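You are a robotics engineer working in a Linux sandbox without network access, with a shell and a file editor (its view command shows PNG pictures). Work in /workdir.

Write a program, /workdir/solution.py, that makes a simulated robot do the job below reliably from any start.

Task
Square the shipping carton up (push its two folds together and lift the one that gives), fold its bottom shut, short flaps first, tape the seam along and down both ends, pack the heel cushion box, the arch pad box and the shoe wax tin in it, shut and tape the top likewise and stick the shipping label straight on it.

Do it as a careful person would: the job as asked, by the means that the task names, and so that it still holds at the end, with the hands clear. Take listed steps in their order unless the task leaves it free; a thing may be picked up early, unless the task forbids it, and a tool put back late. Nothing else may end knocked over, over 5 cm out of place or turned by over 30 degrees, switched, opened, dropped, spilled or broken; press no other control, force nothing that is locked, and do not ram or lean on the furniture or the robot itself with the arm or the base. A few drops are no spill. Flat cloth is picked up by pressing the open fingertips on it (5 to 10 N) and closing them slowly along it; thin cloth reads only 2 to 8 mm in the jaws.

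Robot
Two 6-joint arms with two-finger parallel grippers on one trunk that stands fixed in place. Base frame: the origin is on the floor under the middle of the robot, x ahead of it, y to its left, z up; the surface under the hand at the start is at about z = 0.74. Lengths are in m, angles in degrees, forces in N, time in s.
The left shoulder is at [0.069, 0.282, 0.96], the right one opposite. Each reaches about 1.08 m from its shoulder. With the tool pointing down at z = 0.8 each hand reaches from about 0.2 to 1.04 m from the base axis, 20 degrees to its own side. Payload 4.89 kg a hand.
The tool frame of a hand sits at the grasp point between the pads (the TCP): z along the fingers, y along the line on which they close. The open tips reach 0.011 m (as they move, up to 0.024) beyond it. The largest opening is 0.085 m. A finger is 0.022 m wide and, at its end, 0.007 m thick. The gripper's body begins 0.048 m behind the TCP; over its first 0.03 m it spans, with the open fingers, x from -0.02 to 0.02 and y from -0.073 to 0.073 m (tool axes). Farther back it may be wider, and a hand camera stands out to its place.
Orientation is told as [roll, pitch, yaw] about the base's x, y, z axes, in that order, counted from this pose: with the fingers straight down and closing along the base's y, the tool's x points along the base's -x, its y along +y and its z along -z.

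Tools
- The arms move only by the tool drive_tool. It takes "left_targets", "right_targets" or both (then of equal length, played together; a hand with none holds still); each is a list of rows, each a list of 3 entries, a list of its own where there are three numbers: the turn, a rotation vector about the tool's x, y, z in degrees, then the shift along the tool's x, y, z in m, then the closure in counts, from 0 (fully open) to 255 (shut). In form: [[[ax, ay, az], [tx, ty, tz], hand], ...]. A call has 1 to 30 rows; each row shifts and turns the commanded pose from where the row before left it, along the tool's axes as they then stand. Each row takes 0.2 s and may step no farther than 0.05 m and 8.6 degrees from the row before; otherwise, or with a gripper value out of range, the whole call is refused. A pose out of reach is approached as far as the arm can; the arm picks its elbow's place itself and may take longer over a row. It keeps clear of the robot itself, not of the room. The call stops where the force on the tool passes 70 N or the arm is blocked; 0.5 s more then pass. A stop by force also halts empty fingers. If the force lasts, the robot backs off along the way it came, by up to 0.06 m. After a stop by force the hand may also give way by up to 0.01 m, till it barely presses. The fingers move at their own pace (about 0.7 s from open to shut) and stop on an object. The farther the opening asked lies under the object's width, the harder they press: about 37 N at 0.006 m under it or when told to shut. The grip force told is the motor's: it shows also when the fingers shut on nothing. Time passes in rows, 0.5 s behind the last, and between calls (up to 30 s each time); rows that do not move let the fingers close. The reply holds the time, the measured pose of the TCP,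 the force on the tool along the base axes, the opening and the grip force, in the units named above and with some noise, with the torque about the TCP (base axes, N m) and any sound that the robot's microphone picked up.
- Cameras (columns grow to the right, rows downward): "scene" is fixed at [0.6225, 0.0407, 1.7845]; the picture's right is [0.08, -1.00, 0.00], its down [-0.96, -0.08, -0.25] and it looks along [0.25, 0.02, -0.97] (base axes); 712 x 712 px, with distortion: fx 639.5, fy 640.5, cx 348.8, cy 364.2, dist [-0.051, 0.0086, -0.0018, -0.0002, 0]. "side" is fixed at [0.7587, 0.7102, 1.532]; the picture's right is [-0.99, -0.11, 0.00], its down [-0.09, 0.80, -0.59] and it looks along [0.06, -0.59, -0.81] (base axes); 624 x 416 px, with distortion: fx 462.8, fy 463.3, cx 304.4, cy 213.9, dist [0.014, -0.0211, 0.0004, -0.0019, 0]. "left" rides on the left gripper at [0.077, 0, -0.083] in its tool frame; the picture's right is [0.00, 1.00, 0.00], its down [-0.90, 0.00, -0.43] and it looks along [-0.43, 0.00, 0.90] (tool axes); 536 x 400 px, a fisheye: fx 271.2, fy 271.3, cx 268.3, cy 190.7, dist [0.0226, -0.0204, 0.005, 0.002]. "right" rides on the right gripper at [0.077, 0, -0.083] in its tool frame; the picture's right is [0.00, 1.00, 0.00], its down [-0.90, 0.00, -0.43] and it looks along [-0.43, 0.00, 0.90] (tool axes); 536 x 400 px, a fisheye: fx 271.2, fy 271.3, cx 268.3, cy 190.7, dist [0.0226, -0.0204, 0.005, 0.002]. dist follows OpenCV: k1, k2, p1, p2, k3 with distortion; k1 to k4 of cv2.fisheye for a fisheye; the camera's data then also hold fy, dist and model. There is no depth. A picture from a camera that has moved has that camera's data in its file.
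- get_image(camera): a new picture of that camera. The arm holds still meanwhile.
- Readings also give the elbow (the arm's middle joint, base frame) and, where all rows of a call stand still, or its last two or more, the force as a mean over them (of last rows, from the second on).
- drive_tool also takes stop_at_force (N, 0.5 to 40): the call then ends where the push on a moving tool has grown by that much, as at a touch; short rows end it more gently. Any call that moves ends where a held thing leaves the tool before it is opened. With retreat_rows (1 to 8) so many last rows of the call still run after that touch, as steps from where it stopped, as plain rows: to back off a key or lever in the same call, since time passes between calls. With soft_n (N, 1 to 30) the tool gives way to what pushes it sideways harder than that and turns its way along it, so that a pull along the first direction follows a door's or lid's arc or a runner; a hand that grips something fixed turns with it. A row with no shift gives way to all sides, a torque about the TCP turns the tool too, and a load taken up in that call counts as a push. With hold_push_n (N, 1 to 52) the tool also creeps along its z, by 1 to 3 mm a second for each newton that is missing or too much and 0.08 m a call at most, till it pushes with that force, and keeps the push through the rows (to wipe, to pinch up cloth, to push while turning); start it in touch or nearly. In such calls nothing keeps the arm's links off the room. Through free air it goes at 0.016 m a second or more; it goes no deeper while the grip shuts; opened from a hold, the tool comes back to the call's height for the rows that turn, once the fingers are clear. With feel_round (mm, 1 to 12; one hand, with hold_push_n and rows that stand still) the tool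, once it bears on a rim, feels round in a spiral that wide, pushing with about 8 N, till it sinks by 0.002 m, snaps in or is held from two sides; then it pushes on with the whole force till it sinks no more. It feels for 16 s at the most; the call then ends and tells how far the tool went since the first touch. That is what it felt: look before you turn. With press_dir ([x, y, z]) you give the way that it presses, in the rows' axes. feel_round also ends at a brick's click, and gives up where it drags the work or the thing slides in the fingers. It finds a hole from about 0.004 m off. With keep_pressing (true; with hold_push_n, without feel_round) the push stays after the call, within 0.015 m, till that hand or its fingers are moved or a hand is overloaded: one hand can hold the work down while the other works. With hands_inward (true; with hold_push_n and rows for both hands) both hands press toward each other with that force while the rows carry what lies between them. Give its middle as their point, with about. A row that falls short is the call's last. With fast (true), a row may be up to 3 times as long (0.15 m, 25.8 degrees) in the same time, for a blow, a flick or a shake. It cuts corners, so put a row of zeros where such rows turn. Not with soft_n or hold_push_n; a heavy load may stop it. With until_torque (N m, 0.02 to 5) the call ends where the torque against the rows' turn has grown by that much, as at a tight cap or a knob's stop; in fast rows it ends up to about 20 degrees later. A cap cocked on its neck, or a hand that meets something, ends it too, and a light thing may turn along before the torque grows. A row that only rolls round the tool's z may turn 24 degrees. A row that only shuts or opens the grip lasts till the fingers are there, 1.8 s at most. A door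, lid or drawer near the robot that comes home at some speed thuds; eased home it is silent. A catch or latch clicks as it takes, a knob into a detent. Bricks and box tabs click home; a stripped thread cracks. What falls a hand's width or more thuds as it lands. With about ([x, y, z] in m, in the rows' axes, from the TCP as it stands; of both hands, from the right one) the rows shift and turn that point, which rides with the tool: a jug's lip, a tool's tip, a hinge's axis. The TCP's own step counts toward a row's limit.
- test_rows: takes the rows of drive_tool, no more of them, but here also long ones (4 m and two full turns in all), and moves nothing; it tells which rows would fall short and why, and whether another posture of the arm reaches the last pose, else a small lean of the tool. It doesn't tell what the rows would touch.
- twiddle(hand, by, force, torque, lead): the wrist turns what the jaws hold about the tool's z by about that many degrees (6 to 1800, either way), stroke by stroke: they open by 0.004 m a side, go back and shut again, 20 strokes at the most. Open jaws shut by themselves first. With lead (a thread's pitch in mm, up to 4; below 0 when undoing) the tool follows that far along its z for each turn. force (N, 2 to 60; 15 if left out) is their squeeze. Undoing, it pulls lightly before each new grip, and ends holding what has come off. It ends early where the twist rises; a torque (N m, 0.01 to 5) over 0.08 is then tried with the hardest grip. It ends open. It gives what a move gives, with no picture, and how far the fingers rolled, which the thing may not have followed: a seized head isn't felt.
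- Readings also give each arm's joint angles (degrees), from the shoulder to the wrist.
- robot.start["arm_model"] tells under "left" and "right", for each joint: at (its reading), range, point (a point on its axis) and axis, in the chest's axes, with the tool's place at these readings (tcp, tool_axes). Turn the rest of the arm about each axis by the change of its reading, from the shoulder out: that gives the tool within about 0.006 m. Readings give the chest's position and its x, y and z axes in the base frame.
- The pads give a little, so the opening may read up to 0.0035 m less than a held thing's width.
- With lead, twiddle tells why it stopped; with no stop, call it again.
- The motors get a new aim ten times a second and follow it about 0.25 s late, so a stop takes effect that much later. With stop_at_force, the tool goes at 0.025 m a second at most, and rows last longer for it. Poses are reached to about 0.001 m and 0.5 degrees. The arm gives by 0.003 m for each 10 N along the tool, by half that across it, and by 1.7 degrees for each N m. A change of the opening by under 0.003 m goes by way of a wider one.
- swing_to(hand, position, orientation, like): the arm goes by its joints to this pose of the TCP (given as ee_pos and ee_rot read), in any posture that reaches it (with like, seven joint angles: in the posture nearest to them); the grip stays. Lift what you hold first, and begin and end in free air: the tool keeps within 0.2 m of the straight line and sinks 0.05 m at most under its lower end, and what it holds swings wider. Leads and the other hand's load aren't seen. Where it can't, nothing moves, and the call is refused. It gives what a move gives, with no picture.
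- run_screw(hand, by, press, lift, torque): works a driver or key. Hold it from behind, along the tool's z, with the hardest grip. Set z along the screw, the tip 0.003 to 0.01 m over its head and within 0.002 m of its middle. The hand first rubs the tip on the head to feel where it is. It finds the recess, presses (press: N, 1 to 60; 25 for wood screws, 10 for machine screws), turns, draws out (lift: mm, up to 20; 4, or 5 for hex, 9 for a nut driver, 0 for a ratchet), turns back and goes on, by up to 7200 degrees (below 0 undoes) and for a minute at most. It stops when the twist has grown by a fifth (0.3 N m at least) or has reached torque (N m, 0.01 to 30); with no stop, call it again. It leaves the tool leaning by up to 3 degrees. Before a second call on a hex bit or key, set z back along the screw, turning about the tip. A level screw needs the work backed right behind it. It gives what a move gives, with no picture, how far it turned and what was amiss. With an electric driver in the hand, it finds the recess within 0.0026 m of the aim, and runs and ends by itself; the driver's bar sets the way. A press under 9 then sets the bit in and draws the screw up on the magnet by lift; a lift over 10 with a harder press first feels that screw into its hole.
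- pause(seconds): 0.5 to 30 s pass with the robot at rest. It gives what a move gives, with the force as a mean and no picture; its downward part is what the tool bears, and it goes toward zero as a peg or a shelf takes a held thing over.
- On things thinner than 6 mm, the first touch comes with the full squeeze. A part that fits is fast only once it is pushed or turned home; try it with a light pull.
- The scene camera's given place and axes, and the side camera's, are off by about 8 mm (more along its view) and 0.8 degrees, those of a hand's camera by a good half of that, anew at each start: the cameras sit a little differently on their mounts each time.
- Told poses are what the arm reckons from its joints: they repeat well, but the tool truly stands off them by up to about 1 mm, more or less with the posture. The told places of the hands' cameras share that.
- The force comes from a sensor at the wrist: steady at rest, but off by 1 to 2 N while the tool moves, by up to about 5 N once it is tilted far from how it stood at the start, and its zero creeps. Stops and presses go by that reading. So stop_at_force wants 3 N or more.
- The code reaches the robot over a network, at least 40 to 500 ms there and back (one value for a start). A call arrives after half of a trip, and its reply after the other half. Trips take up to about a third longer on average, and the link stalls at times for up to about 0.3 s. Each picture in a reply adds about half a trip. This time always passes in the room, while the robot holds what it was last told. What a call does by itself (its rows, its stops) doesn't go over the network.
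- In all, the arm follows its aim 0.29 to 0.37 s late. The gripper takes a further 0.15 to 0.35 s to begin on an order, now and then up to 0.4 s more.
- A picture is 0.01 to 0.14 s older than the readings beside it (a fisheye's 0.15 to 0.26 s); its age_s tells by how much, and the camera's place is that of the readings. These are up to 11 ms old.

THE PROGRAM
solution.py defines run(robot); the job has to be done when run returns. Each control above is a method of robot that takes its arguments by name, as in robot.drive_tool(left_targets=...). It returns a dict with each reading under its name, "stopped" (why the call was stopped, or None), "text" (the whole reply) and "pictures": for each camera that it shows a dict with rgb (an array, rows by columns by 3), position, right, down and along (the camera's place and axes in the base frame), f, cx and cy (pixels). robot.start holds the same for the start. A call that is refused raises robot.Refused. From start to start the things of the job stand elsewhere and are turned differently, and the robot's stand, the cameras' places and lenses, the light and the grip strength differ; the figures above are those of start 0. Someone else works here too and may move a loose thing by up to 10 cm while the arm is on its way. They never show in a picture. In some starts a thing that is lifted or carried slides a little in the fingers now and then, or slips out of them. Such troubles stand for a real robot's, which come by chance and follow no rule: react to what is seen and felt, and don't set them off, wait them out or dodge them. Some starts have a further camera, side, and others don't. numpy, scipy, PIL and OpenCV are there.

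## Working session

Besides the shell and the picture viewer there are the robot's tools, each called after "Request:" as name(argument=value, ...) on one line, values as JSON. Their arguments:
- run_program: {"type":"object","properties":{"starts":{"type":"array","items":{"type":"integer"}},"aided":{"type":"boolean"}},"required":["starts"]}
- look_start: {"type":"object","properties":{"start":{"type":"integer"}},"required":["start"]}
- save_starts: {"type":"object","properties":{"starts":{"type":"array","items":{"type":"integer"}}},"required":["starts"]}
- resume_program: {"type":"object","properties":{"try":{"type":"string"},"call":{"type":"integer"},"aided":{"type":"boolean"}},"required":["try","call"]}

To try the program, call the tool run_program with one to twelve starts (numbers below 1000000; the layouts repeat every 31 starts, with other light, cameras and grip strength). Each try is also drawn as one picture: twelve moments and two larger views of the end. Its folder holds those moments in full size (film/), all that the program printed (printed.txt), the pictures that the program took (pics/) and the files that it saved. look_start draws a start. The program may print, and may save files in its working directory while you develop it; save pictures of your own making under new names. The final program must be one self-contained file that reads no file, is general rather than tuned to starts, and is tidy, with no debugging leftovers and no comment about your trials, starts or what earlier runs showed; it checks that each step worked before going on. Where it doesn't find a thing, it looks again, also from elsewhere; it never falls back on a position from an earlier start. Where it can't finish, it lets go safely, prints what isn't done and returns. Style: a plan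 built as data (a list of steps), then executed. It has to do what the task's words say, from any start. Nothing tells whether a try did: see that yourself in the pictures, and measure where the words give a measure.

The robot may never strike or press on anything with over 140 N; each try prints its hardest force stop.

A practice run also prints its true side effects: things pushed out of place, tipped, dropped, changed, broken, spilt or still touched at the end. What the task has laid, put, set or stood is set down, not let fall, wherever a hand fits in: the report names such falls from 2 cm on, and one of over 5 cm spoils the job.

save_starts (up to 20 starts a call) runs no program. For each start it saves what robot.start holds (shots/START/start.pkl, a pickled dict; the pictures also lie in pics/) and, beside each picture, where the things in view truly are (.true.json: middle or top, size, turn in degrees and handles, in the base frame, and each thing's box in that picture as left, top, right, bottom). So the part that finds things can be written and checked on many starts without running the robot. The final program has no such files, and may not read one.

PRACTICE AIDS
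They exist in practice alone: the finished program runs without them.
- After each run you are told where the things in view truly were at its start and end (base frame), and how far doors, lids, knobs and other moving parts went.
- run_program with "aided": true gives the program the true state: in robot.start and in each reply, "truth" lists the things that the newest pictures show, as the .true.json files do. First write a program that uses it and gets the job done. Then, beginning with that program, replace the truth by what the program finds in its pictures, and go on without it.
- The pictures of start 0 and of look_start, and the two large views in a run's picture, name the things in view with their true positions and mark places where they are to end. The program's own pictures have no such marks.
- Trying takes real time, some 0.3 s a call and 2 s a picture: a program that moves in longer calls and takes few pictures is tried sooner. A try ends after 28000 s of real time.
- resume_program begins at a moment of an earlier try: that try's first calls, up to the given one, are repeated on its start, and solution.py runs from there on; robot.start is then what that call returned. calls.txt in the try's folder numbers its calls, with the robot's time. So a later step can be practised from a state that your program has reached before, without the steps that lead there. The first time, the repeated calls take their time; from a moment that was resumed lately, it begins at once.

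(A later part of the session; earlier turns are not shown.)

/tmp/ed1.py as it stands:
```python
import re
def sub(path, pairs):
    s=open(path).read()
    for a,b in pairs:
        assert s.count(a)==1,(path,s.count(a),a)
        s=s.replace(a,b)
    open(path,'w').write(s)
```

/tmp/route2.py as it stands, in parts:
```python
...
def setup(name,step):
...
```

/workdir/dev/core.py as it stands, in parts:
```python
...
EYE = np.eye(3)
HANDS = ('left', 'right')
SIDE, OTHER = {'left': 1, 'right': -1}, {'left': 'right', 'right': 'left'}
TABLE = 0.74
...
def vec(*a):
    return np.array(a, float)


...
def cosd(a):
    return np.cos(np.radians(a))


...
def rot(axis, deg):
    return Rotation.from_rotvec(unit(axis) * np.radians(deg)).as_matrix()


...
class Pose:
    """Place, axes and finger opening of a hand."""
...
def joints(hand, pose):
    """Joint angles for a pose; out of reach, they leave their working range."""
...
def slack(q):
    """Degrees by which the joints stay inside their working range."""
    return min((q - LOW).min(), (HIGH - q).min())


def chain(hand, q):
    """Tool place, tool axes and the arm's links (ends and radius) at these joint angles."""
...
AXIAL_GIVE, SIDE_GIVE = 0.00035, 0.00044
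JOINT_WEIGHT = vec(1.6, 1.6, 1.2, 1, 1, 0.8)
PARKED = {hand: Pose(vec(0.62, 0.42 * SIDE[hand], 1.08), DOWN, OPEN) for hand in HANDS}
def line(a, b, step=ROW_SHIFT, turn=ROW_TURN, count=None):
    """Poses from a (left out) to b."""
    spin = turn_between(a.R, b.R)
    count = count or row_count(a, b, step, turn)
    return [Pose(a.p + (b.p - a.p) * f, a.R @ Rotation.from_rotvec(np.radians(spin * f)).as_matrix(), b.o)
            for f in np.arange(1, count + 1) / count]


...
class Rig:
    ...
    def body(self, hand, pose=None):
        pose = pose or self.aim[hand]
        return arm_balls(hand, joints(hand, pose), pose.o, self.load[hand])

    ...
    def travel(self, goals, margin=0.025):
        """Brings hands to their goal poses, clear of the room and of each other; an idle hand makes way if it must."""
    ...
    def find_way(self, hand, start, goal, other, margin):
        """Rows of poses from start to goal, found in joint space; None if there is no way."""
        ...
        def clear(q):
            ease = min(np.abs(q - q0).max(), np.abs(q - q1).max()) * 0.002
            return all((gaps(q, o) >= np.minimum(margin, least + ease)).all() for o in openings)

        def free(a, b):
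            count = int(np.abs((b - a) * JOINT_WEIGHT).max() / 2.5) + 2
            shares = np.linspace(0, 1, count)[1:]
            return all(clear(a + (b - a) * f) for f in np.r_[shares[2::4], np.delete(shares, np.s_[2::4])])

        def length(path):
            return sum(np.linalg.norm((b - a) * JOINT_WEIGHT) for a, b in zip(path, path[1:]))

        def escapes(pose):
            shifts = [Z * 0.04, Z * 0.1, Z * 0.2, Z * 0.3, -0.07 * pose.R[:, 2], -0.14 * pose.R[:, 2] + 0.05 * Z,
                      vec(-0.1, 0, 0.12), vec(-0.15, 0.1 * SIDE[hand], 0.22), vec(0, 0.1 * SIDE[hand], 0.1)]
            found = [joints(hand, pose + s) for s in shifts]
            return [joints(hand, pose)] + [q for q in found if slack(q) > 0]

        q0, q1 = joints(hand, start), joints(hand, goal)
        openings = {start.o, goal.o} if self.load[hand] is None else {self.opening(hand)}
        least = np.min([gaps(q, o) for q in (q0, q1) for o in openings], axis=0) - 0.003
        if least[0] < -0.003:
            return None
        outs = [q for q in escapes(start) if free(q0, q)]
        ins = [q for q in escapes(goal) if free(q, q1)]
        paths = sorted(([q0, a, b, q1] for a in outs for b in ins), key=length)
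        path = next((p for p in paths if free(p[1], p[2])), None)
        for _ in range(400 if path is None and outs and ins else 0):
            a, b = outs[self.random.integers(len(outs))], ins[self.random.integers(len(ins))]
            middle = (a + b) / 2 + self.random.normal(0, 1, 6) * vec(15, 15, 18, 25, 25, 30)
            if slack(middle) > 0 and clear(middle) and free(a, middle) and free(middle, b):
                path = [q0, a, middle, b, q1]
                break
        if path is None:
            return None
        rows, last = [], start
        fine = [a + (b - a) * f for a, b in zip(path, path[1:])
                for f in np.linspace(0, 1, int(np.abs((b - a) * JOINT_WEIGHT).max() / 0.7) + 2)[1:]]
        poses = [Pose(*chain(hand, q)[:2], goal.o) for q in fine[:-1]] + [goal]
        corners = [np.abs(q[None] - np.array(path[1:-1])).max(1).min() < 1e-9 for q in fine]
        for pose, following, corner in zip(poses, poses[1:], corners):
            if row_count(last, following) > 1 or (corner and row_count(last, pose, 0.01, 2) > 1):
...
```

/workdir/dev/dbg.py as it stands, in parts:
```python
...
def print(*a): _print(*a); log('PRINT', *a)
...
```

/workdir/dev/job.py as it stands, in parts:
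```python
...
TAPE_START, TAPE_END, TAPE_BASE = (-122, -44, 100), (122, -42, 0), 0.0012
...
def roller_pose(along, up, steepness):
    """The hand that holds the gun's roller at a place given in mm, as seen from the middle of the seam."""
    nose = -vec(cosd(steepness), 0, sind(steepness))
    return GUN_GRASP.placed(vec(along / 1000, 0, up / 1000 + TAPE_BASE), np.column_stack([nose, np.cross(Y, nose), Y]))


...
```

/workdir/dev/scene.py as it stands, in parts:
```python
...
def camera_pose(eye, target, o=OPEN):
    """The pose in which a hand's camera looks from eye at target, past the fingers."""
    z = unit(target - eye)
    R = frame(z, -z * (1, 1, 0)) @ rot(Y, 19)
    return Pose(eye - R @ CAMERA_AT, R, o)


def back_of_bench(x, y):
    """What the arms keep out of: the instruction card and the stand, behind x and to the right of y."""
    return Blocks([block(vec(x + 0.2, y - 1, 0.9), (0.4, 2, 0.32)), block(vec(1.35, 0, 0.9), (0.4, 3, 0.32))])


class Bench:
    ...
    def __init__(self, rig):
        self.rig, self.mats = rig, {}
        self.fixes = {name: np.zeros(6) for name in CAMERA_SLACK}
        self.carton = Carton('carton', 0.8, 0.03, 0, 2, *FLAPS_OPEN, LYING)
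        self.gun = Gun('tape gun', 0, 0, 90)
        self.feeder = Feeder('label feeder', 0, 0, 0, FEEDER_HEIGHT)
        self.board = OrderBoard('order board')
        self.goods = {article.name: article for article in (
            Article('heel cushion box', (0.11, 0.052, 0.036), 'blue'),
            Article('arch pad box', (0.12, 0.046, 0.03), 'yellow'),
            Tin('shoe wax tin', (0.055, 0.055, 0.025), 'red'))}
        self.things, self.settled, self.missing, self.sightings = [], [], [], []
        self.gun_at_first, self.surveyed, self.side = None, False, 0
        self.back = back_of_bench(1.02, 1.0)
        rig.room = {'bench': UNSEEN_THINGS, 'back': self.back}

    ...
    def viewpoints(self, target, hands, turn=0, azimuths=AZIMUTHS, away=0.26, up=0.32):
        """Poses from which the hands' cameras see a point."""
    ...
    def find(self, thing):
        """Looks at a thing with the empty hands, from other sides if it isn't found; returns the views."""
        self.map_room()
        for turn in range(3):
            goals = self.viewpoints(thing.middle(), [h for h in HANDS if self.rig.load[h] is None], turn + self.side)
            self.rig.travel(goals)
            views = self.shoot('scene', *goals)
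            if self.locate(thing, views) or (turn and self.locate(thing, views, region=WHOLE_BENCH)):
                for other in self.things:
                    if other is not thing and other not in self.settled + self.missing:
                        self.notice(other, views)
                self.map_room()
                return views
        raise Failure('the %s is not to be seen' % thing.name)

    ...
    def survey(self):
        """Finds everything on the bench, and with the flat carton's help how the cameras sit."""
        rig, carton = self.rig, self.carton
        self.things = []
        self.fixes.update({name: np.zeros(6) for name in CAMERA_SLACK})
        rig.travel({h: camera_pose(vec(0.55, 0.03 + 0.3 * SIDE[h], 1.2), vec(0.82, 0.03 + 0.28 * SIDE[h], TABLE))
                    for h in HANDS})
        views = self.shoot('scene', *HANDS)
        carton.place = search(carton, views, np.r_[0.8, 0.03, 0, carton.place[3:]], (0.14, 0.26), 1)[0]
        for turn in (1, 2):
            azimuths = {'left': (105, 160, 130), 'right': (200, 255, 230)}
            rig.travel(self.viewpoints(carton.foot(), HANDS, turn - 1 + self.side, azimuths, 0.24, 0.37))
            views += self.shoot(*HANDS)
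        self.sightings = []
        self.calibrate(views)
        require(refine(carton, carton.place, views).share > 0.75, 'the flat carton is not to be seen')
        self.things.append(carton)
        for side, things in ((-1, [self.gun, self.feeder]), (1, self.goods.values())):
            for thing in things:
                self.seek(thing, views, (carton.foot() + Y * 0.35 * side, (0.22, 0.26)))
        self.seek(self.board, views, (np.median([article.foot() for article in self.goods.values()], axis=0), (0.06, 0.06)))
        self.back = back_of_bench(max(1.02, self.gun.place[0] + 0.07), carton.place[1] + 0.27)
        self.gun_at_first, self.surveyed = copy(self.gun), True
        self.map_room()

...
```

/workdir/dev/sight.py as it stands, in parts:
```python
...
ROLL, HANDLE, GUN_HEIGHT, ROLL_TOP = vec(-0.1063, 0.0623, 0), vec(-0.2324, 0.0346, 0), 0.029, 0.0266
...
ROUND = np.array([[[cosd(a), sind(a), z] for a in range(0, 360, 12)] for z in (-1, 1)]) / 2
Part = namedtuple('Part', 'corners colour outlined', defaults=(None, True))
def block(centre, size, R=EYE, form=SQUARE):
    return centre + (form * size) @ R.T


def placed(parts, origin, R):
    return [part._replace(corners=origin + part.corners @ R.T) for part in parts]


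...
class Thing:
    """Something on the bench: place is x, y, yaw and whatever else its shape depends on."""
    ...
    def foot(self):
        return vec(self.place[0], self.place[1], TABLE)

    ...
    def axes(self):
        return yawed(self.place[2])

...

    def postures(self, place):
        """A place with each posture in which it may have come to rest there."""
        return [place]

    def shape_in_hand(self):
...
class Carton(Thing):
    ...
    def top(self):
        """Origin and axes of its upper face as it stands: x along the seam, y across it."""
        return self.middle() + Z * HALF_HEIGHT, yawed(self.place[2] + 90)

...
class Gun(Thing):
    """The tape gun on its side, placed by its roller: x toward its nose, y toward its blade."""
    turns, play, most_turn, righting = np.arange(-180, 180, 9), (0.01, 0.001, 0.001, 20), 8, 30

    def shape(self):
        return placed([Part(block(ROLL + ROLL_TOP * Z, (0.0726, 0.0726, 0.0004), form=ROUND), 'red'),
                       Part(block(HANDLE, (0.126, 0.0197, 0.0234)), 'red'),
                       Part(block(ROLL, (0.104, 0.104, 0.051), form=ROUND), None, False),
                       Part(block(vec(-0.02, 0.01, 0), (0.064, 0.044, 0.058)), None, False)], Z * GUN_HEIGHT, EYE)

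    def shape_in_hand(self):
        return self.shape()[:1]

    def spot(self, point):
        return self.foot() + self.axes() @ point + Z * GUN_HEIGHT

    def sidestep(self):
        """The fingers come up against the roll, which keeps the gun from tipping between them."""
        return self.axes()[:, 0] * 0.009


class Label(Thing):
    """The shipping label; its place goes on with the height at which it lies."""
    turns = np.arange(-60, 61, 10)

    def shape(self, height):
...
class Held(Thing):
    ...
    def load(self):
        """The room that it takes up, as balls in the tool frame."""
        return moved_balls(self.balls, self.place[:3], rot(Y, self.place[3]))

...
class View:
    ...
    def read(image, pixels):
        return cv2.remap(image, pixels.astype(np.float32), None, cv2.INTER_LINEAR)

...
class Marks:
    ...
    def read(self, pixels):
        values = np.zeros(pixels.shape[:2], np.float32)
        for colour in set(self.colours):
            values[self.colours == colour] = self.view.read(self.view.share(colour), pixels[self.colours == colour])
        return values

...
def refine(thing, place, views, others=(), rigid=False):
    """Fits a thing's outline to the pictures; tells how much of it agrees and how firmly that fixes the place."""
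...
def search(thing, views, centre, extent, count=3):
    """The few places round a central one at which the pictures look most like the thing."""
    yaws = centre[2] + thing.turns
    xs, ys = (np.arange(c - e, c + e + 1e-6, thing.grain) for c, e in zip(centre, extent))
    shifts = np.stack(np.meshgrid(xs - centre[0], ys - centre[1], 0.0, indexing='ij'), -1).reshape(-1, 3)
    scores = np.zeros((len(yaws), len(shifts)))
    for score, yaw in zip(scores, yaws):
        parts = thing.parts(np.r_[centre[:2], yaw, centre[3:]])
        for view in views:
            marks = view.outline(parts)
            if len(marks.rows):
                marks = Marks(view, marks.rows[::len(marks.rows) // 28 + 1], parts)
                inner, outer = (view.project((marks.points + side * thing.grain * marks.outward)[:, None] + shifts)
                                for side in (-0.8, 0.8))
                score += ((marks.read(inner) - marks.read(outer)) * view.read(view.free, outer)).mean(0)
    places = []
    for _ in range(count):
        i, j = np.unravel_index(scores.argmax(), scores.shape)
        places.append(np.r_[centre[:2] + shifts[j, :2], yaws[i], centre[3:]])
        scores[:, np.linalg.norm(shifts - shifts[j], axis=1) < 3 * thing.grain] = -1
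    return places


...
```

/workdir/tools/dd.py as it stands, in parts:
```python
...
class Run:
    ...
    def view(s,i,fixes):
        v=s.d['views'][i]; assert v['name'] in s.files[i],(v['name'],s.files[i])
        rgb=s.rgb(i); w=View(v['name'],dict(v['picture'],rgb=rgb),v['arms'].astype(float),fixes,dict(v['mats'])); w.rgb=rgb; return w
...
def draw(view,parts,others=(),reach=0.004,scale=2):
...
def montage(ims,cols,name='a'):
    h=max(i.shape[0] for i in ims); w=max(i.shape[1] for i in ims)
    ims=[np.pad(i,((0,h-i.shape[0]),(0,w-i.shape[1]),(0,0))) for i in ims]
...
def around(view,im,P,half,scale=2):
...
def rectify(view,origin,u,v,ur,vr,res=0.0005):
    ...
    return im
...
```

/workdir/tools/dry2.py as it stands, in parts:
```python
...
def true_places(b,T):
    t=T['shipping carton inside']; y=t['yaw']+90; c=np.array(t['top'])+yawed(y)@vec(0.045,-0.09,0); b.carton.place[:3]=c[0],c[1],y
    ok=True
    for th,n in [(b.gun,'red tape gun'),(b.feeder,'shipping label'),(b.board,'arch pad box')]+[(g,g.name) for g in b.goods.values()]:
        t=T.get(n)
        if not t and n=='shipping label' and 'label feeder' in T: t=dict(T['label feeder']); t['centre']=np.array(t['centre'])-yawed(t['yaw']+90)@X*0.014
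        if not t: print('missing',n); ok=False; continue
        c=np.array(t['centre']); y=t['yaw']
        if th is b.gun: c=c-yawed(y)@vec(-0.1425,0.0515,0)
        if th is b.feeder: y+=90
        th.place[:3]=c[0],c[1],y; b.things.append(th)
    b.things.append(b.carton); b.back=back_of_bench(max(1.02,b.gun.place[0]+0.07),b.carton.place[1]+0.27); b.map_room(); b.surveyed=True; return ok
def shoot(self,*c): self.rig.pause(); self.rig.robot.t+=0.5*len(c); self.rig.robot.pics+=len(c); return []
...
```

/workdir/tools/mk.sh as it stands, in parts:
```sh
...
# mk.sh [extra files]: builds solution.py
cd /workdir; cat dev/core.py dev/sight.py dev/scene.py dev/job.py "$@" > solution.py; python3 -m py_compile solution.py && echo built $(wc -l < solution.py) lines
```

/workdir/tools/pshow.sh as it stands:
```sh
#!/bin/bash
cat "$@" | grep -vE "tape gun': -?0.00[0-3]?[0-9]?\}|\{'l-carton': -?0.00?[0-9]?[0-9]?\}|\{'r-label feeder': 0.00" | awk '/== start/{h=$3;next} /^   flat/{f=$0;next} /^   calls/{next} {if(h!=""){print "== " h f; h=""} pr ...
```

View /workdir/v/a.png

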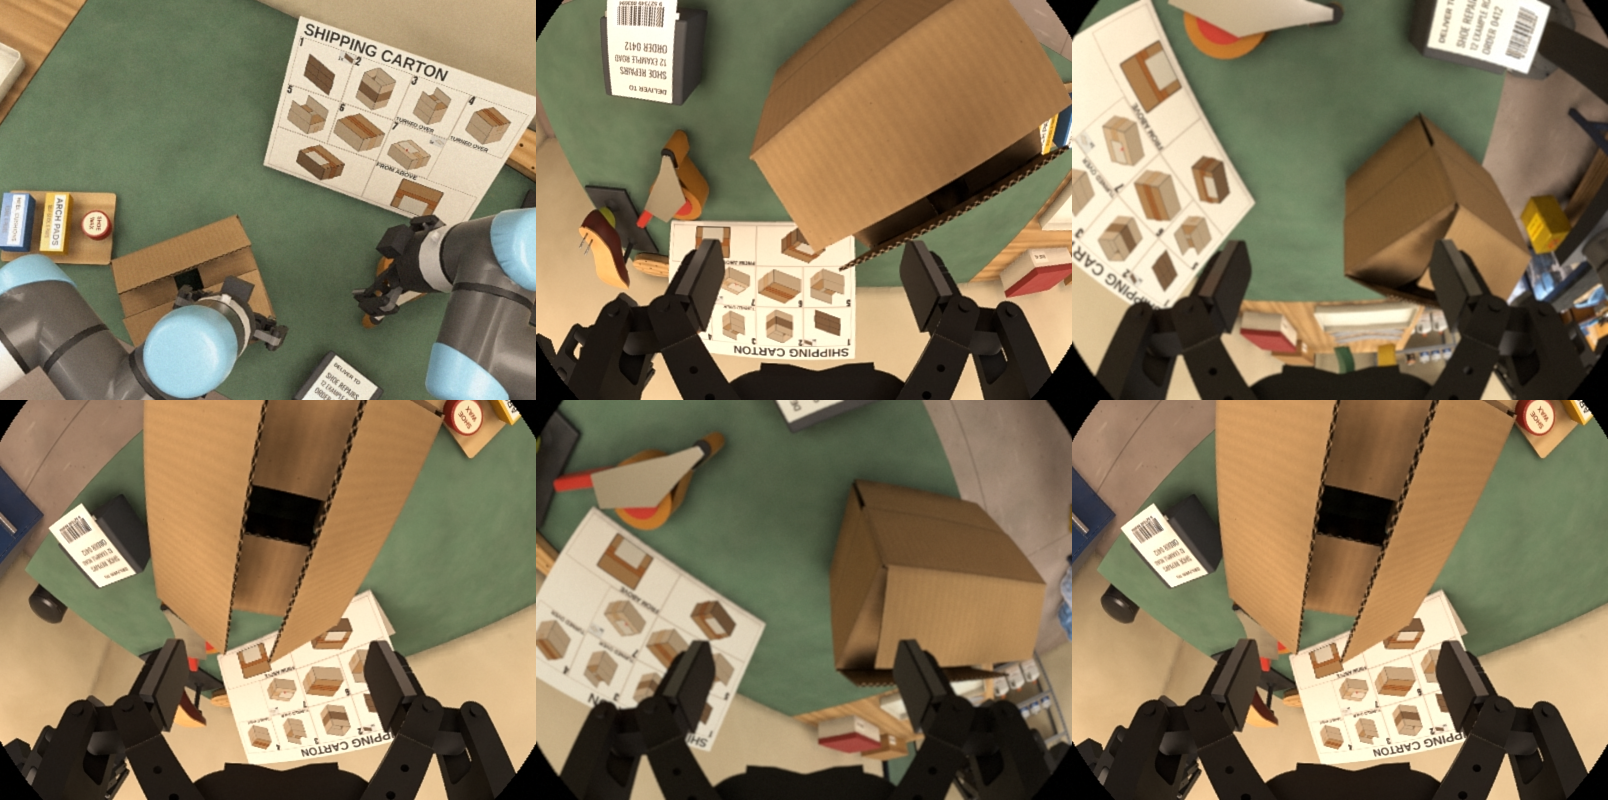

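```bash
cd /workdir; cat > /tmp/e.py <<'E'
exec(open('/tmp/ed1.py').read().split('\nsub(')[0])
sub('dev/core.py',[
("""        def escapes(pose):""","""        def halfway(a, b):
            return joints(hand, line(*(Pose(*chain(hand, q)[:2], 0.0) for q in (a, b)), count=2)[0])

        def paths():
            yield from sorted(([q0, a, middle, b, q1] for a in outs for b in ins for middle in ((a + b) / 2, halfway(a, b))),
                              key=length)
            for _ in range(400 if outs and ins else 0):
                a, b = outs[self.random.integers(len(outs))], ins[self.random.integers(len(ins))]
                yield [q0, a, (a + b) / 2 + self.random.normal(0, 1, 6) * vec(15, 15, 18, 25, 25, 30), b, q1]

        def passable(a, middle, b):
            return slack(middle) >= min(0, slack(a), slack(b)) - 1e-6 and clear(middle) and free(a, middle) and free(middle, b)

        def escapes(pose):"""),
("""        paths = sorted(([q0, a, b, q1] for a in outs for b in ins), key=length)
        path = next((p for p in paths if free(p[1], p[2])), None)
        for _ in range(400 if path is None and outs and ins else 0):
            a, b = outs[self.random.integers(len(outs))], ins[self.random.integers(len(ins))]
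            middle = (a + b) / 2 + self.random.normal(0, 1, 6) * vec(15, 15, 18, 25, 25, 30)
            if slack(middle) > 0 and clear(middle) and free(a, middle) and free(middle, b):
                path = [q0, a, middle, b, q1]
                break
""","""        path = next((path for path in paths() if passable(*path[1:4])), None)
"""),
])
E
python3 /tmp/e.py; python3 /tmp/route.py | tail -24
```

```text
056_start189 8 rows 25 maxlow 351 com z max 461 mean 301 xmax 894 t0.2 | rows 32 maxlow 342 com z max 372 mean 322 xmax 884 t0.2
056_start189 19 rows 25 maxlow 263 com z max 373 mean 244 xmax 903 t0.1 | rows 32 maxlow 241 com z max 309 mean 252 xmax 885 t0.2
056_start223 8 rows 25 maxlow 351 com z max 461 mean 301 xmax 898 t0.2 | rows 32 maxlow 342 com z max 372 mean 322 xmax 883 t0.2
056_start223 19 rows 25 maxlow 263 com z max 373 mean 244 xmax 902 t0.1 | rows 32 maxlow 242 com z max 309 mean 252 xmax 884 t0.2
056_start226 8 rows 25 maxlow 351 com z max 461 mean 300 xmax 895 t0.2 | rows 32 maxlow 340 com z max 373 mean 321 xmax 881 t0.2
056_start226 19 rows 24 maxlow 263 com z max 373 mean 244 xmax 903 t0.2 | rows 30 maxlow 241 com z max 309 mean 250 xmax 884 t0.2
056_start229 8 rows 24 maxlow 351 com z max 461 mean 300 xmax 922 t0.2 | rows 33 maxlow 353 com z max 477 mean 321 xmax 916 t0.2
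056_start229 19 rows 24 maxlow 263 com z max 373 mean 243 xmax 924 t0.1 | rows 32 maxlow 265 com z max 389 mean 275 xmax 917 t0.2
056_start232 8 rows 24 maxlow 351 com z max 461 mean 297 xmax 894 t0.2 | rows 33 maxlow 453 com z max 577 mean 359 xmax 883 t0.2
056_start232 19 rows 24 maxlow 263 com z max 373 mean 244 xmax 900 t0.1 | rows 31 maxlow 365 com z max 489 mean 292 xmax 884 t0.2
056_start235 8 rows 24 maxlow 351 com z max 461 mean 297 xmax 894 t0.2 | rows 35 maxlow 373 com z max 497 mean 335 xmax 891 t0.2
056_start235 19 rows 24 maxlow 263 com z max 373 mean 243 xmax 899 t0.2 | rows 30 maxlow 265 com z max 389 mean 250 xmax 893 t0.1
056_start238 8 rows 24 maxlow 351 com z max 461 mean 300 xmax 893 t0.2 | rows 32 maxlow 353 com z max 477 mean 321 xmax 886 t0.2
056_start238 19 rows 25 maxlow 263 com z max 373 mean 242 xmax 902 t0.2 | rows 32 maxlow 265 com z max 389 mean 276 xmax 887 t0.2
056_start241 8 rows 24 maxlow 351 com z max 461 mean 299 xmax 897 t0.2 | rows 35 maxlow 373 com z max 497 mean 335 xmax 890 t0.2
056_start241 19 rows 24 maxlow 263 com z max 373 mean 245 xmax 901 t0.2 | rows 31 maxlow 279 com z max 403 mean 248 xmax 891 t0.2
056_start244 8 rows 24 maxlow 351 com z max 461 mean 303 xmax 950 t0.2 | rows 32 maxlow 373 com z max 497 mean 336 xmax 944 t0.2
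056_start244 19 rows 24 maxlow 263 com z max 373 mean 244 xmax 952 t0.2 | rows 33 maxlow 265 com z max 389 mean 277 xmax 945 t0.2
056_start247 8 rows 25 maxlow 351 com z max 461 mean 299 xmax 897 t0.2 | rows 33 maxlow 373 com z max 497 mean 349 xmax 888 t0.2
056_start247 19 rows 25 maxlow 263 com z max 373 mean 243 xmax 903 t0.2 | rows 33 maxlow 285 com z max 409 mean 275 xmax 888 t0.2
056_start250 8 rows 25 maxlow 351 com z max 461 mean 298 xmax 897 t0.2 | rows 32 maxlow 353 com z max 477 mean 321 xmax 883 t0.2
056_start250 19 rows 24 maxlow 263 com z max 373 mean 242 xmax 903 t0.2 | rows 32 maxlow 265 com z max 389 mean 275 xmax 884 t0.2
056_start253 8 rows 24 maxlow 351 com z max 461 mean 298 xmax 899 t0.2 | rows 32 maxlow 353 com z max 477 mean 321 xmax 884 t0.2
056_start253 19 rows 24 maxlow 263 com z max 373 mean 244 xmax 901 t0.1 | rows 31 maxlow 365 com z max 489 mean 290 xmax 884 t0.2
```

```bash
cd /workdir; cat > /tmp/e.py <<'E'
exec(open('/tmp/ed1.py').read().split('\nsub(')[0])
sub('dev/core.py',[
("""            return sum(np.linalg.norm((b - a) * JOINT_WEIGHT) for a, b in zip(path, path[1:]))
""","""            stops = [np.r_[q * JOINT_WEIGHT, chain(hand, q)[0] * TOOL_WEIGHT] for q in path]
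            return np.linalg.norm(np.diff(stops, axis=0), axis=1).sum()
"""),
("JOINT_WEIGHT = vec(1.6, 1.6, 1.2, 1, 1, 0.8)","JOINT_WEIGHT, TOOL_WEIGHT = vec(1.6, 1.6, 1.2, 1, 1, 0.8), 400"),
])
E
python3 /tmp/e.py; python3 /tmp/route.py 
```

```text
q0 [-13.5  62.   39.5  99.1  80.3  76.3] q1 [ -2.8  59.2  73.3 206.2  37.4  -3. ]
[ 936. -439.  846.] [  9.  18. -98.] 82 [ 922. -387.  845.]
[ 943. -428.  856.] [ 17.  18. -97.] 83 [ 924. -378.  852.]
[ 947. -417.  866.] [ 26.  19. -95.] 85 [ 924. -369.  860.]
[ 949. -405.  879.] [ 34.  20. -92.] 88 [ 922. -359.  868.]
[ 947. -392.  892.] [ 42.  21. -88.] 92 [ 917. -350.  878.]
[ 943. -381.  906.] [ 49.  22. -85.] 97 [ 911. -341.  887.]
[ 936. -368.  920.] [ 55.  23. -80.] 104 [ 903. -332.  897.]
[ 926. -356.  936.] [ 61.  24. -76.] 111 [ 893. -324.  907.]
[ 914. -343.  951.] [ 66.  26. -70.] 119 [ 882. -315.  918.]
[ 920. -329.  966.] [ 70.  32. -64.] 128 [ 888. -304.  929.]
[ 925. -316.  979.] [ 72.  38. -59.] 137 [ 895. -295.  940.]
[ 928. -303.  993.] [ 73.  44. -53.] 147 [ 900. -286.  950.]
[ 929. -291. 1006.] [ 73.  50. -47.] 151 [ 903. -277.  961.]
[ 928. -279. 1019.] [ 73.  55. -41.] 154 [ 906. -269.  971.]
[ 924. -268. 1032.] [ 72.  60. -35.] 156 [ 906. -260.  982.]
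[ 919. -257. 1044.] [ 70.  66. -29.] 158 [ 906. -252.  992.]
[ 911. -247. 1055.] [ 67.  70. -24.] 160 [ 904. -245. 1001.]
[ 902. -237. 1064.] [ 63.  75. -19.] 162 [ 900. -237. 1010.]
[ 898. -234. 1067.] [ 62.  76. -17.] 163 [ 898. -235. 1013.]
[ 901. -203. 1035.] [ 62.  76. -17.] 131 [ 902. -203.  981.]
[ 901. -170. 1003.] [ 62.  76. -17.] 99 [ 902. -171.  949.]
[ 899. -138.  971.] [ 62.  76. -17.] 67 [ 899. -139.  917.]
[ 898. -134.  967.] [ 62.  76. -17.] 63 [ 898. -135.  913.]
q0 [ 35.6  47.2 105.1 234.   82.3 -36.5] q1 [-13.5  60.6  36.3  94.6  80.3  76.3]
[ 575.  154. 1011.] [ 72.  68. -14.] 109 [604. 129. 973.]
[ 578.  156. 1055.] [ 72.  68. -14.] 154 [ 607.  130. 1018.]
[ 577.  155. 1101.] [ 72.  68. -14.] 199 [ 606.  130. 1063.]
[ 573.  152. 1146.] [ 72.  68. -14.] 244 [ 602.  127. 1108.]
[ 570.  150. 1166.] [ 72.  68. -14.] 265 [ 599.  124. 1129.]
[ 595.  128. 1155.] [ 75.  63. -20.] 246 [ 618.  103. 1113.]
[ 620.  105. 1143.] [ 78.  57. -25.] 229 [ 636.   80. 1098.]
[ 642.   80. 1131.] [ 80.  51. -30.] 215 [ 651.   56. 1084.]
[ 663.   54. 1120.] [ 82.  45. -35.] 203 [ 665.   32. 1070.]
[ 681.   27. 1108.] [ 83.  39. -40.] 193 [ 677.    8. 1058.]
[ 698.   -1. 1096.] [ 83.  32. -45.] 185 [ 688.  -17. 1045.]
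[ 712.  -31. 1084.] [ 83.  26. -49.] 178 [ 697.  -42. 1034.]
[ 725.  -61. 1073.] [ 82.  19. -54.] 173 [ 705.  -68. 1023.]
[ 735.  -91. 1062.] [ 81.  13. -58.] 169 [ 712.  -93. 1014.]
[ 743. -123. 1052.] [ 78.   6. -62.] 165 [ 717. -119. 1004.]
[ 748. -150. 1043.] [ 76.   0. -65.] 163 [ 721. -141.  997.]
[ 788. -169. 1028.] [ 70.  -1. -72.] 160 [ 757. -156.  985.]
[ 823. -192. 1013.] [ 63.  -2. -78.] 158 [ 790. -174.  975.]
[ 853. -219.  999.] [ 55.  -2. -83.] 157 [ 819. -195.  964.]
[ 877. -246.  986.] [ 48.  -2. -88.] 158 [ 843. -216.  956.]
[ 896. -274.  974.] [ 41.  -1. -91.] 159 [ 863. -240.  948.]
[ 911. -304.  962.] [ 33.   1. -94.] 159 [ 880. -265.  941.]
[ 922. -335.  951.] [ 26.   3. -97.] 157 [ 894. -292.  935.]
[ 928. -363.  942.] [ 19.   6. -98.] 157 [ 903. -316.  930.]
[ 931. -391.  934.] [ 13.   9. -99.] 158 [ 910. -342.  926.]
[ 931. -419.  926.] [  6.  13. -99.] 159 [ 915. -368.  922.]
[ 927. -446.  920.] [  1.  17. -99.] 162 [ 917. -393.  919.]
[ 927. -449.  879.] [  0.  17. -98.] 122 [ 917. -396.  879.]
056_start229 19 rows 23 maxlow 163 com z max 273 mean 191 xmax 924 t0.2 | rows 28 maxlow 265 com z max 389 mean 264 xmax 917 t0.2
056_start189 8 rows 22 maxlow 251 com z max 361 mean 243 xmax 890 t0.3 | rows 32 maxlow 342 com z max 372 mean 322 xmax 884 t0.2
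056_start189 19 rows 23 maxlow 163 com z max 273 mean 191 xmax 899 t0.2 | rows 32 maxlow 241 com z max 309 mean 252 xmax 885 t0.2
056_start223 8 rows 22 maxlow 251 com z max 361 mean 245 xmax 894 t0.2 | rows 32 maxlow 342 com z max 372 mean 322 xmax 883 t0.2
056_start223 19 rows 23 maxlow 163 com z max 273 mean 190 xmax 898 t0.2 | rows 32 maxlow 242 com z max 309 mean 252 xmax 884 t0.2
056_start226 8 rows 22 maxlow 251 com z max 361 mean 243 xmax 890 t0.2 | rows 32 maxlow 340 com z max 373 mean 321 xmax 881 t0.3
056_start226 19 rows 24 maxlow 163 com z max 273 mean 191 xmax 899 t0.3 | rows 30 maxlow 241 com z max 309 mean 250 xmax 884 t0.2
056_start229 8 rows 22 maxlow 251 com z max 361 mean 246 xmax 922 t0.2 | rows 31 maxlow 353 com z max 477 mean 331 xmax 916 t0.2
056_start229 19 rows 23 maxlow 163 com z max 273 mean 191 xmax 924 t0.2 | rows 28 maxlow 265 com z max 389 mean 264 xmax 917 t0.2
056_start232 8 rows 23 maxlow 251 com z max 361 mean 245 xmax 889 t0.2 | rows 33 maxlow 353 com z max 477 mean 329 xmax 882 t0.3
056_start232 19 rows 23 maxlow 163 com z max 273 mean 192 xmax 896 t0.2 | rows 29 maxlow 265 com z max 389 mean 264 xmax 884 t0.3
056_start235 8 rows 24 maxlow 251 com z max 361 mean 245 xmax 894 t0.3 | rows 32 maxlow 338 com z max 373 mean 319 xmax 891 t0.3
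056_start235 19 rows 23 maxlow 163 com z max 273 mean 191 xmax 897 t0.2 | rows 29 maxlow 265 com z max 389 mean 264 xmax 893 t0.2
056_start238 8 rows 21 maxlow 163 com z max 273 mean 196 xmax 889 t0.3 | rows 31 maxlow 353 com z max 477 mean 330 xmax 886 t0.2
056_start238 19 rows 22 maxlow 163 com z max 273 mean 191 xmax 899 t0.2 | rows 29 maxlow 265 com z max 389 mean 267 xmax 887 t0.2
056_start241 8 rows 23 maxlow 251 com z max 361 mean 246 xmax 893 t0.2 | rows 32 maxlow 340 com z max 377 mean 319 xmax 890 t0.3
056_start241 19 rows 23 maxlow 163 com z max 273 mean 191 xmax 898 t0.2 | rows 31 maxlow 240 com z max 309 mean 249 xmax 891 t0.2
056_start244 8 rows 22 maxlow 251 com z max 361 mean 246 xmax 950 t0.2 | rows 32 maxlow 373 com z max 497 mean 336 xmax 944 t0.2
056_start244 19 rows 22 maxlow 163 com z max 273 mean 190 xmax 952 t0.2 | rows 28 maxlow 265 com z max 389 mean 266 xmax 945 t0.2
056_start247 8 rows 24 maxlow 251 com z max 361 mean 244 xmax 892 t0.2 | rows 53 maxlow 282 com z max 397 mean 295 xmax 888 t0.3
056_start247 19 rows 24 maxlow 163 com z max 273 mean 189 xmax 899 t0.2 | rows 52 maxlow 239 com z max 282 mean 236 xmax 888 t0.3
056_start250 8 rows 23 maxlow 251 com z max 361 mean 246 xmax 893 t0.3 | rows 31 maxlow 273 com z max 397 mean 294 xmax 883 t0.3
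056_start250 19 rows 23 maxlow 163 com z max 273 mean 191 xmax 899 t0.3 | rows 28 maxlow 265 com z max 389 mean 263 xmax 884 t0.3
056_start253 8 rows 23 maxlow 251 com z max 361 mean 245 xmax 895 t0.2 | rows 33 maxlow 353 com z max 477 mean 329 xmax 884 t0.3
056_start253 19 rows 23 maxlow 163 com z max 273 mean 192 xmax 897 t0.2 | rows 29 maxlow 265 com z max 389 mean 263 xmax 884 t0.3
```

```bash
cd /workdir; python3 - <<'E'
exec(open('/tmp/route2.py').read().split("if __name__=='__main__':\n  for")[0])
job,pose,goal=setup('056_start247',19); rig=job.rig
a=roller_pose(*(TAPE_END+vec(30,0,55))).placed(*job.carton.top()); b=pose+vec(-0.01,0,0.11)
way=rig.find_way('right',a,b,rig.body('left',PARKED['left']),0.025)
for p in way[::3]: print((p.p*1000).round(),joints('right',p))
E
```

```text
[ 569.   85. 1013.] [ 29.2  37.9 114.3 233.8  75.8 -37.5]
[ 593.   77. 1048.] [ 26.7  30.8 112.8 219.   73.1 -25.3]
[ 628.   60. 1023.] [ 23.   30.5 110.3 207.   69.   -6.9]
[ 657.   39. 1000.] [ 19.3  30.3 107.7 195.1  65.   11.5]
[676.  17. 984.] [ 16.1  30.1 105.6 184.8  61.5  27.2]
[691.  -7. 971.] [ 12.9  29.9 103.4 174.6  58.1  43. ]
[702. -32. 962.] [  9.7  29.7 101.2 164.3  54.6  58.7]
[710. -58. 958.] [  6.5  29.5  99.1 154.1  51.1  74.4]
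[715. -84. 959.] [  3.4  29.3  96.9 143.8  47.6  90.2]
[ 718. -110.  963.] [  0.2  29.1  94.7 133.6  44.2 105.9]
[ 721. -137.  973.] [ -3.   28.9  92.6 123.3  40.7 121.6]
[ 722. -163.  986.] [ -6.2  28.7  90.4 113.1  37.2 137.4]
[ 724. -190. 1002.] [ -9.4  28.6  88.2 102.8  33.8 153.1]
[ 756. -236.  990.] [-11.3  32.   81.   99.5  40.9 145.4]
[ 801. -302.  969.] [-12.9  37.2  71.1  98.7  52.9 127.2]
[ 841. -377.  954.] [-14.4  42.4  61.1  98.   65.  109. ]
[ 879. -466.  948.] [-16.1  48.1  50.3  97.2  78.3  89.1]
[ 886. -467.  879.] [-15.5  51.5  54.3 105.3  80.   87.4]
```

```bash
cd /workdir; cat > /tmp/e.py <<'E'
exec(open('/tmp/ed1.py').read().split('\nsub(')[0])
sub('dev/core.py',[
("""            yield from sorted(([q0, a, middle, b, q1] for a in outs for b in ins for middle in ((a + b) / 2, halfway(a, b))),
                              key=length)
            for _ in range(400 if outs and ins else 0):
                a, b = outs[self.random.integers(len(outs))], ins[self.random.integers(len(ins))]
                yield [q0, a, (a + b) / 2 + self.random.normal(0, 1, 6) * vec(15, 15, 18, 25, 25, 30), b, q1]
""","""            \"\"\"The plain ways, shortest first, and then detours.\"\"\"
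            pairs = list(product(outs, ins))
            yield from sorted(([q0, a, middle, b, q1] for a, b in pairs for middle in ((a + b) / 2, halfway(a, b))), key=length)
            yield from sorted(([q0, a, self.random.normal((a + b) / 2, DETOUR), b, q1] for a, b in (pairs * 400)[:400]), key=length)
"""),
("JOINT_WEIGHT, TOOL_WEIGHT = vec(1.6, 1.6, 1.2, 1, 1, 0.8), 400","JOINT_WEIGHT, TOOL_WEIGHT, DETOUR = vec(1.6, 1.6, 1.2, 1, 1, 0.8), 400, vec(15, 15, 18, 25, 25, 30)"),
])
E
python3 /tmp/e.py; python3 /tmp/route.py | tail -22 | cut -c1-150; (SEED=1 python3 tools/dry2.py $(seq 0 15) > /tmp/p1a.txt 2>&1 &  SEED=1 python3 tools/dry2.py $(seq 16 30) > /tmp/p1b.txt 2>&1; wait); tools/pshow.sh /tmp/p1a.txt /tmp/p1b.txt; grep calls /tmp/p1a.txt | head -5
```

```text
056_start223 8 rows 22 maxlow 251 com z max 361 mean 245 xmax 894 t0.2 | rows 32 maxlow 342 com z max 372 mean 322 xmax 883 t0.2
056_start223 19 rows 23 maxlow 163 com z max 273 mean 190 xmax 898 t0.2 | rows 32 maxlow 242 com z max 309 mean 252 xmax 884 t0.2
056_start226 8 rows 22 maxlow 251 com z max 361 mean 243 xmax 890 t0.2 | rows 32 maxlow 340 com z max 373 mean 321 xmax 881 t0.3
056_start226 19 rows 24 maxlow 163 com z max 273 mean 191 xmax 899 t0.3 | rows 30 maxlow 241 com z max 309 mean 250 xmax 884 t0.2
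056_start229 8 rows 22 maxlow 251 com z max 361 mean 246 xmax 922 t0.2 | rows 31 maxlow 353 com z max 477 mean 331 xmax 916 t0.2
056_start229 19 rows 23 maxlow 163 com z max 273 mean 191 xmax 924 t0.2 | rows 28 maxlow 265 com z max 389 mean 264 xmax 917 t0.2
056_start232 8 rows 23 maxlow 251 com z max 361 mean 245 xmax 889 t0.2 | rows 33 maxlow 353 com z max 477 mean 329 xmax 882 t0.3
056_start232 19 rows 23 maxlow 163 com z max 273 mean 192 xmax 896 t0.2 | rows 29 maxlow 265 com z max 389 mean 264 xmax 884 t0.3
056_start235 8 rows 24 maxlow 251 com z max 361 mean 245 xmax 894 t0.3 | rows 32 maxlow 338 com z max 373 mean 319 xmax 891 t0.3
056_start235 19 rows 23 maxlow 163 com z max 273 mean 191 xmax 897 t0.2 | rows 29 maxlow 265 com z max 389 mean 264 xmax 893 t0.2
056_start238 8 rows 21 maxlow 163 com z max 273 mean 196 xmax 889 t0.2 | rows 31 maxlow 353 com z max 477 mean 330 xmax 886 t0.2
056_start238 19 rows 22 maxlow 163 com z max 273 mean 191 xmax 899 t0.2 | rows 29 maxlow 265 com z max 389 mean 267 xmax 887 t0.2
056_start241 8 rows 23 maxlow 251 com z max 361 mean 246 xmax 893 t0.2 | rows 32 maxlow 340 com z max 377 mean 319 xmax 890 t0.3
056_start241 19 rows 23 maxlow 163 com z max 273 mean 191 xmax 898 t0.2 | rows 31 maxlow 240 com z max 309 mean 249 xmax 891 t0.2
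056_start244 8 rows 22 maxlow 251 com z max 361 mean 246 xmax 950 t0.2 | rows 32 maxlow 373 com z max 497 mean 336 xmax 944 t0.2
056_start244 19 rows 22 maxlow 163 com z max 273 mean 190 xmax 952 t0.2 | rows 28 maxlow 265 com z max 389 mean 266 xmax 945 t0.2
056_start247 8 rows 24 maxlow 251 com z max 361 mean 244 xmax 892 t0.2 | rows 53 maxlow 282 com z max 397 mean 295 xmax 888 t0.3
056_start247 19 rows 24 maxlow 163 com z max 273 mean 189 xmax 899 t0.3 | rows 52 maxlow 239 com z max 282 mean 236 xmax 888 t0.3
056_start250 8 rows 23 maxlow 251 com z max 361 mean 246 xmax 893 t0.3 | rows 31 maxlow 273 com z max 397 mean 294 xmax 883 t0.3
056_start250 19 rows 23 maxlow 163 com z max 273 mean 191 xmax 899 t0.2 | rows 28 maxlow 265 com z max 389 mean 263 xmax 884 t0.2
056_start253 8 rows 23 maxlow 251 com z max 361 mean 245 xmax 895 t0.2 | rows 33 maxlow 353 com z max 477 mean 329 xmax 884 t0.3
056_start253 19 rows 23 maxlow 163 com z max 273 mean 192 xmax 897 t0.2 | rows 29 maxlow 265 com z max 389 mean 263 xmax 884 t0.3
== 0   flat [  0.82    0.001 -17.496] -> [array([ 0.75 ,  0.013, -7.   ])] work [0.735 0.025]
Traceback (most recent call last):
  File "/workdir/tools/dry2.py", line 98, in <module>
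    try: step.action(job,*step.arguments)
         ~~~~~~~~~~~^^^^^^^^^^^^^^^^^^^^^
  File "solution.py", line 1693, in tape
  File "solution.py", line 1657, in take_gun
    self.take_gun()
    ^^^^^^^^^^^
  File "solution.py", line 1644, in draw_gun_out
    rig.move(press(height, turn), dwell=1)
                 ~^^^^^^^^^^^^^^
  File "solution.py", line 1639, in too_far
    shift, twist = np.clip(too_far(ROLL) + 0.005, 0, 0.06), np.clip(wrap(first.place[2] - gun.place[2]), -45, 45)
                              ~~~~^^^^^^
AttributeError: 'NoneType' object has no attribute 'spot'
== 16   flat [ 0.796 -0.089 26.889] -> [array([ 0.75 , -0.053,  0.   ])] work [ 0.735 -0.035]
Traceback (most recent call last):
  File "/workdir/tools/dry2.py", line 98, in <module>
    try: step.action(job,*step.arguments)
         ~~~~~~~~~~~^^^^^^^^^^^^^^^^^^^^^
  File "solution.py", line 1693, in tape
  File "solution.py", line 1657, in take_gun
    self.take_gun()
    ^^^^^^^^^^^
  File "solution.py", line 1644, in draw_gun_out
    rig.move(press(height, turn), dwell=1)
                 ~^^^^^^^^^^^^^^
  File "solution.py", line 1639, in too_far
    shift, twist = np.clip(too_far(ROLL) + 0.005, 0, 0.06), np.clip(wrap(first.place[2] - gun.place[2]), -45, 45)
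                              ~~~~^^^^^^
AttributeError: 'NoneType' object has no attribute 'spot'
```

```bash
cd /workdir; sed -i 's/b.map_room(); b.surveyed=True; return ok/b.map_room(); b.surveyed=True; b.gun_at_first=copy(b.gun); return ok/' tools/dry2.py
cat > /tmp/e.py <<'E'
exec(open('/tmp/ed1.py').read().split('\nsub(')[0])
sub('dev/sight.py',[
('''    def postures(self, place):
        """A place with each posture in which it may have come to rest there."""
        return [place]
''','''    def headings(self, place):
        """A place with each turn at which it is worth searching for."""
        return [np.r_[place[:2], place[2] + turn, place[3:]] for turn in self.turns]

    def postures(self, place):
        """A place with each posture in which it may have come to rest there."""
        return [place]
'''),
('''    """The tape gun on its side, placed by its roller: x toward its nose, y toward its blade."""
    turns, play, most_turn, righting = np.arange(-180, 180, 9), (0.01, 0.001, 0.001, 20), 8, 30

    def shape(self):
        return placed([Part(block(ROLL + ROLL_TOP * Z, (0.0726, 0.0726, 0.0004), form=ROUND), 'red'),
                       Part(block(HANDLE, (0.126, 0.0197, 0.0234)), 'red'),
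                       Part(block(ROLL, (0.104, 0.104, 0.051), form=ROUND), None, False),
                       Part(block(vec(-0.02, 0.01, 0), (0.064, 0.044, 0.058)), None, False)], Z * GUN_HEIGHT, EYE)

    def shape_in_hand(self):
        return self.shape()[:1]
''','''    """The tape gun on its side, placed by its roller: x toward its nose, y toward its blade.

    Its place goes on with how far it has rolled over. Overturned, its plate hides part of the core and the handle."""
    turns, play, most_turn, righting = np.arange(-180, 180, 9), (0.01, 0.001, 0.001, 20), 8, 30

    overturned = property(lambda self: self.place[3] > 0)

    def shape(self, rolled):
        core = block(ROLL + Z * ROLL_TOP * cosd(rolled), (0.0726, 0.0726, 0.0004), form=ROUND)
        parts = [Part(core[:, :15] if rolled else core, 'red'),
                 Part(block(HANDLE - X * 0.016 * bool(rolled), (0.126 - 0.032 * bool(rolled), 0.0197, 0.0234)), 'red'),
                 Part(block(ROLL, (0.104, 0.104, 0.051), form=ROUND), None, False),
                 Part(block(vec(-0.02, 0.01, 0), (0.064, 0.044, 0.058)), None, False)]
        return placed(parts, Z * GUN_HEIGHT, rot(X, rolled))

    def headings(self, place):
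        return [heading for posture in self.postures(place) for heading in Thing.headings(self, posture)]

    def postures(self, place):
        return [np.r_[place[:3], rolled] for rolled in (0, 180)] if self.dropped else [place]

    def shape_in_hand(self):
        return self.shape(0)[:1]
'''),
('''    yaws = centre[2] + thing.turns
''','''    headings = thing.headings(centre)
'''),
('''    scores = np.zeros((len(yaws), len(shifts)))
    for score, yaw in zip(scores, yaws):
        parts = thing.parts(np.r_[centre[:2], yaw, centre[3:]])
''','''    scores = np.zeros((len(headings), len(shifts)))
    for score, heading in zip(scores, headings):
        parts = thing.parts(heading)
'''),
("np.r_[centre[:2] + shifts[j, :2], yaws[i], centre[3:]]","np.r_[centre[:2] + shifts[j, :2], headings[i][2:]]"),
])
sub('dev/scene.py',[
("Gun('tape gun', 0, 0, 90)","Gun('tape gun', 0, 0, 90, 0)"),
('''def back_of_bench(x, y):''','''def overview(hands):
    """Poses from which the hands' cameras see the whole bench, and leave it free to the scene camera."""
    return {h: camera_pose(vec(0.55, 0.03 + 0.3 * SIDE[h], 1.2), vec(0.82, 0.03 + 0.28 * SIDE[h], TABLE)) for h in hands}


def back_of_bench(x, y):'''),
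('''        rig.travel({h: camera_pose(vec(0.55, 0.03 + 0.3 * SIDE[h], 1.2), vec(0.82, 0.03 + 0.28 * SIDE[h], TABLE))
                    for h in HANDS})
''','''        rig.travel(overview(HANDS))
'''),
('''        for turn in range(3):
            goals = self.viewpoints(thing.middle(), [h for h in HANDS if self.rig.load[h] is None], turn + self.side)
            self.rig.travel(goals)
''','''        hands = [hand for hand in HANDS if self.rig.load[hand] is None]
        for turn in range(3):
            goals = overview(hands) if turn == 1 else self.viewpoints(thing.middle(), hands, turn // 2 + self.side)
            self.rig.travel(goals)
'''),
])
E
python3 /tmp/e.py
cat > /tmp/flipv.py <<'E'
exec(open('/workdir/tools/dd.py').read())
ims=[]
for name,groups,c in (('056_start229',[(135,136,137)],vec(0.9,-0.4)),('052_start183',[(20,21,22),(23,24,25)],vec(0.9,-0.2))):
    R=Run(name); fx=R.fits[-1]['fixes']
    for g in groups:
        views=[R.view(j,fx) for j in g]; gun=Gun('g',*c,90,0); gun.dropped=True; t=time.time()
        found=search(gun,views,gun.place,(0.2,0.3))
        fits=[refine(gun,s,views) for p in found for s in gun.postures(p)]
        for f in fits: print(name,f.place*(1000,1000,1,1),'%.2f %.0f %d'%f[1:])
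        print(time.time()-t)
        best=max(fits,key=lambda f:f.share*f.seen/(f.seen+10)); gun.place=best.place
        v=views[2]; ims.append(around(v,draw(v,gun.parts(),scale=3),gun.middle(),250,3))
        Q=gun.axes()@rot(X,gun.place[3])
        ims.append(rectify(v,gun.foot()+Z*0.058,Q[:,0],Q[:,1],(-0.31,0.03),(-0.04,0.13),0.0005)[:,:680])
montage(ims,2)
E
python3 /tmp/flipv.py
```

```text
056_start229 [ 852. -492.  198.    0.] 0.00 0 113
056_start229 [ 845.  -486.8  197.   180. ] 0.57 11 141
056_start229 [ 833.2 -341.3  180.5    0. ] 0.29 7 158
056_start229 [ 828. -340.  180.  180.] 0.00 0 170
056_start229 [ 868. -524.  207.    0.] 0.00 0 110
056_start229 [ 845.  -487.3  197.1  180. ] 0.55 11 141
2.4049313068389893
052_start183 [ 860. -124.  135.    0.] 0.00 0 83
052_start183 [ 846.5 -141.4  140.2  180. ] 0.54 7 156
052_start183 [ 844. -156.  144.    0.] 0.00 0 80
052_start183 [ 846.5 -137.   139.5  180. ] 0.54 7 157
052_start183 [ 884. -148.  135.    0.] 0.00 0 78
052_start183 [ 873.3 -135.7  135.2  180. ] 0.42 3 152
2.490873336791992
052_start183 [ 860. -124.  135.    0.] 0.00 0 83
052_start183 [ 846.5 -141.3  140.2  180. ] 0.54 7 156
052_start183 [ 844. -156.  144.    0.] 0.00 0 80
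052_start183 [ 846.5 -137.1  139.5  180. ] 0.54 7 157
052_start183 [ 884. -148.  135.    0.] 0.00 0 76
052_start183 [ 873.4 -135.7  135.2  180. ] 0.42 3 152
2.495230197906494
```

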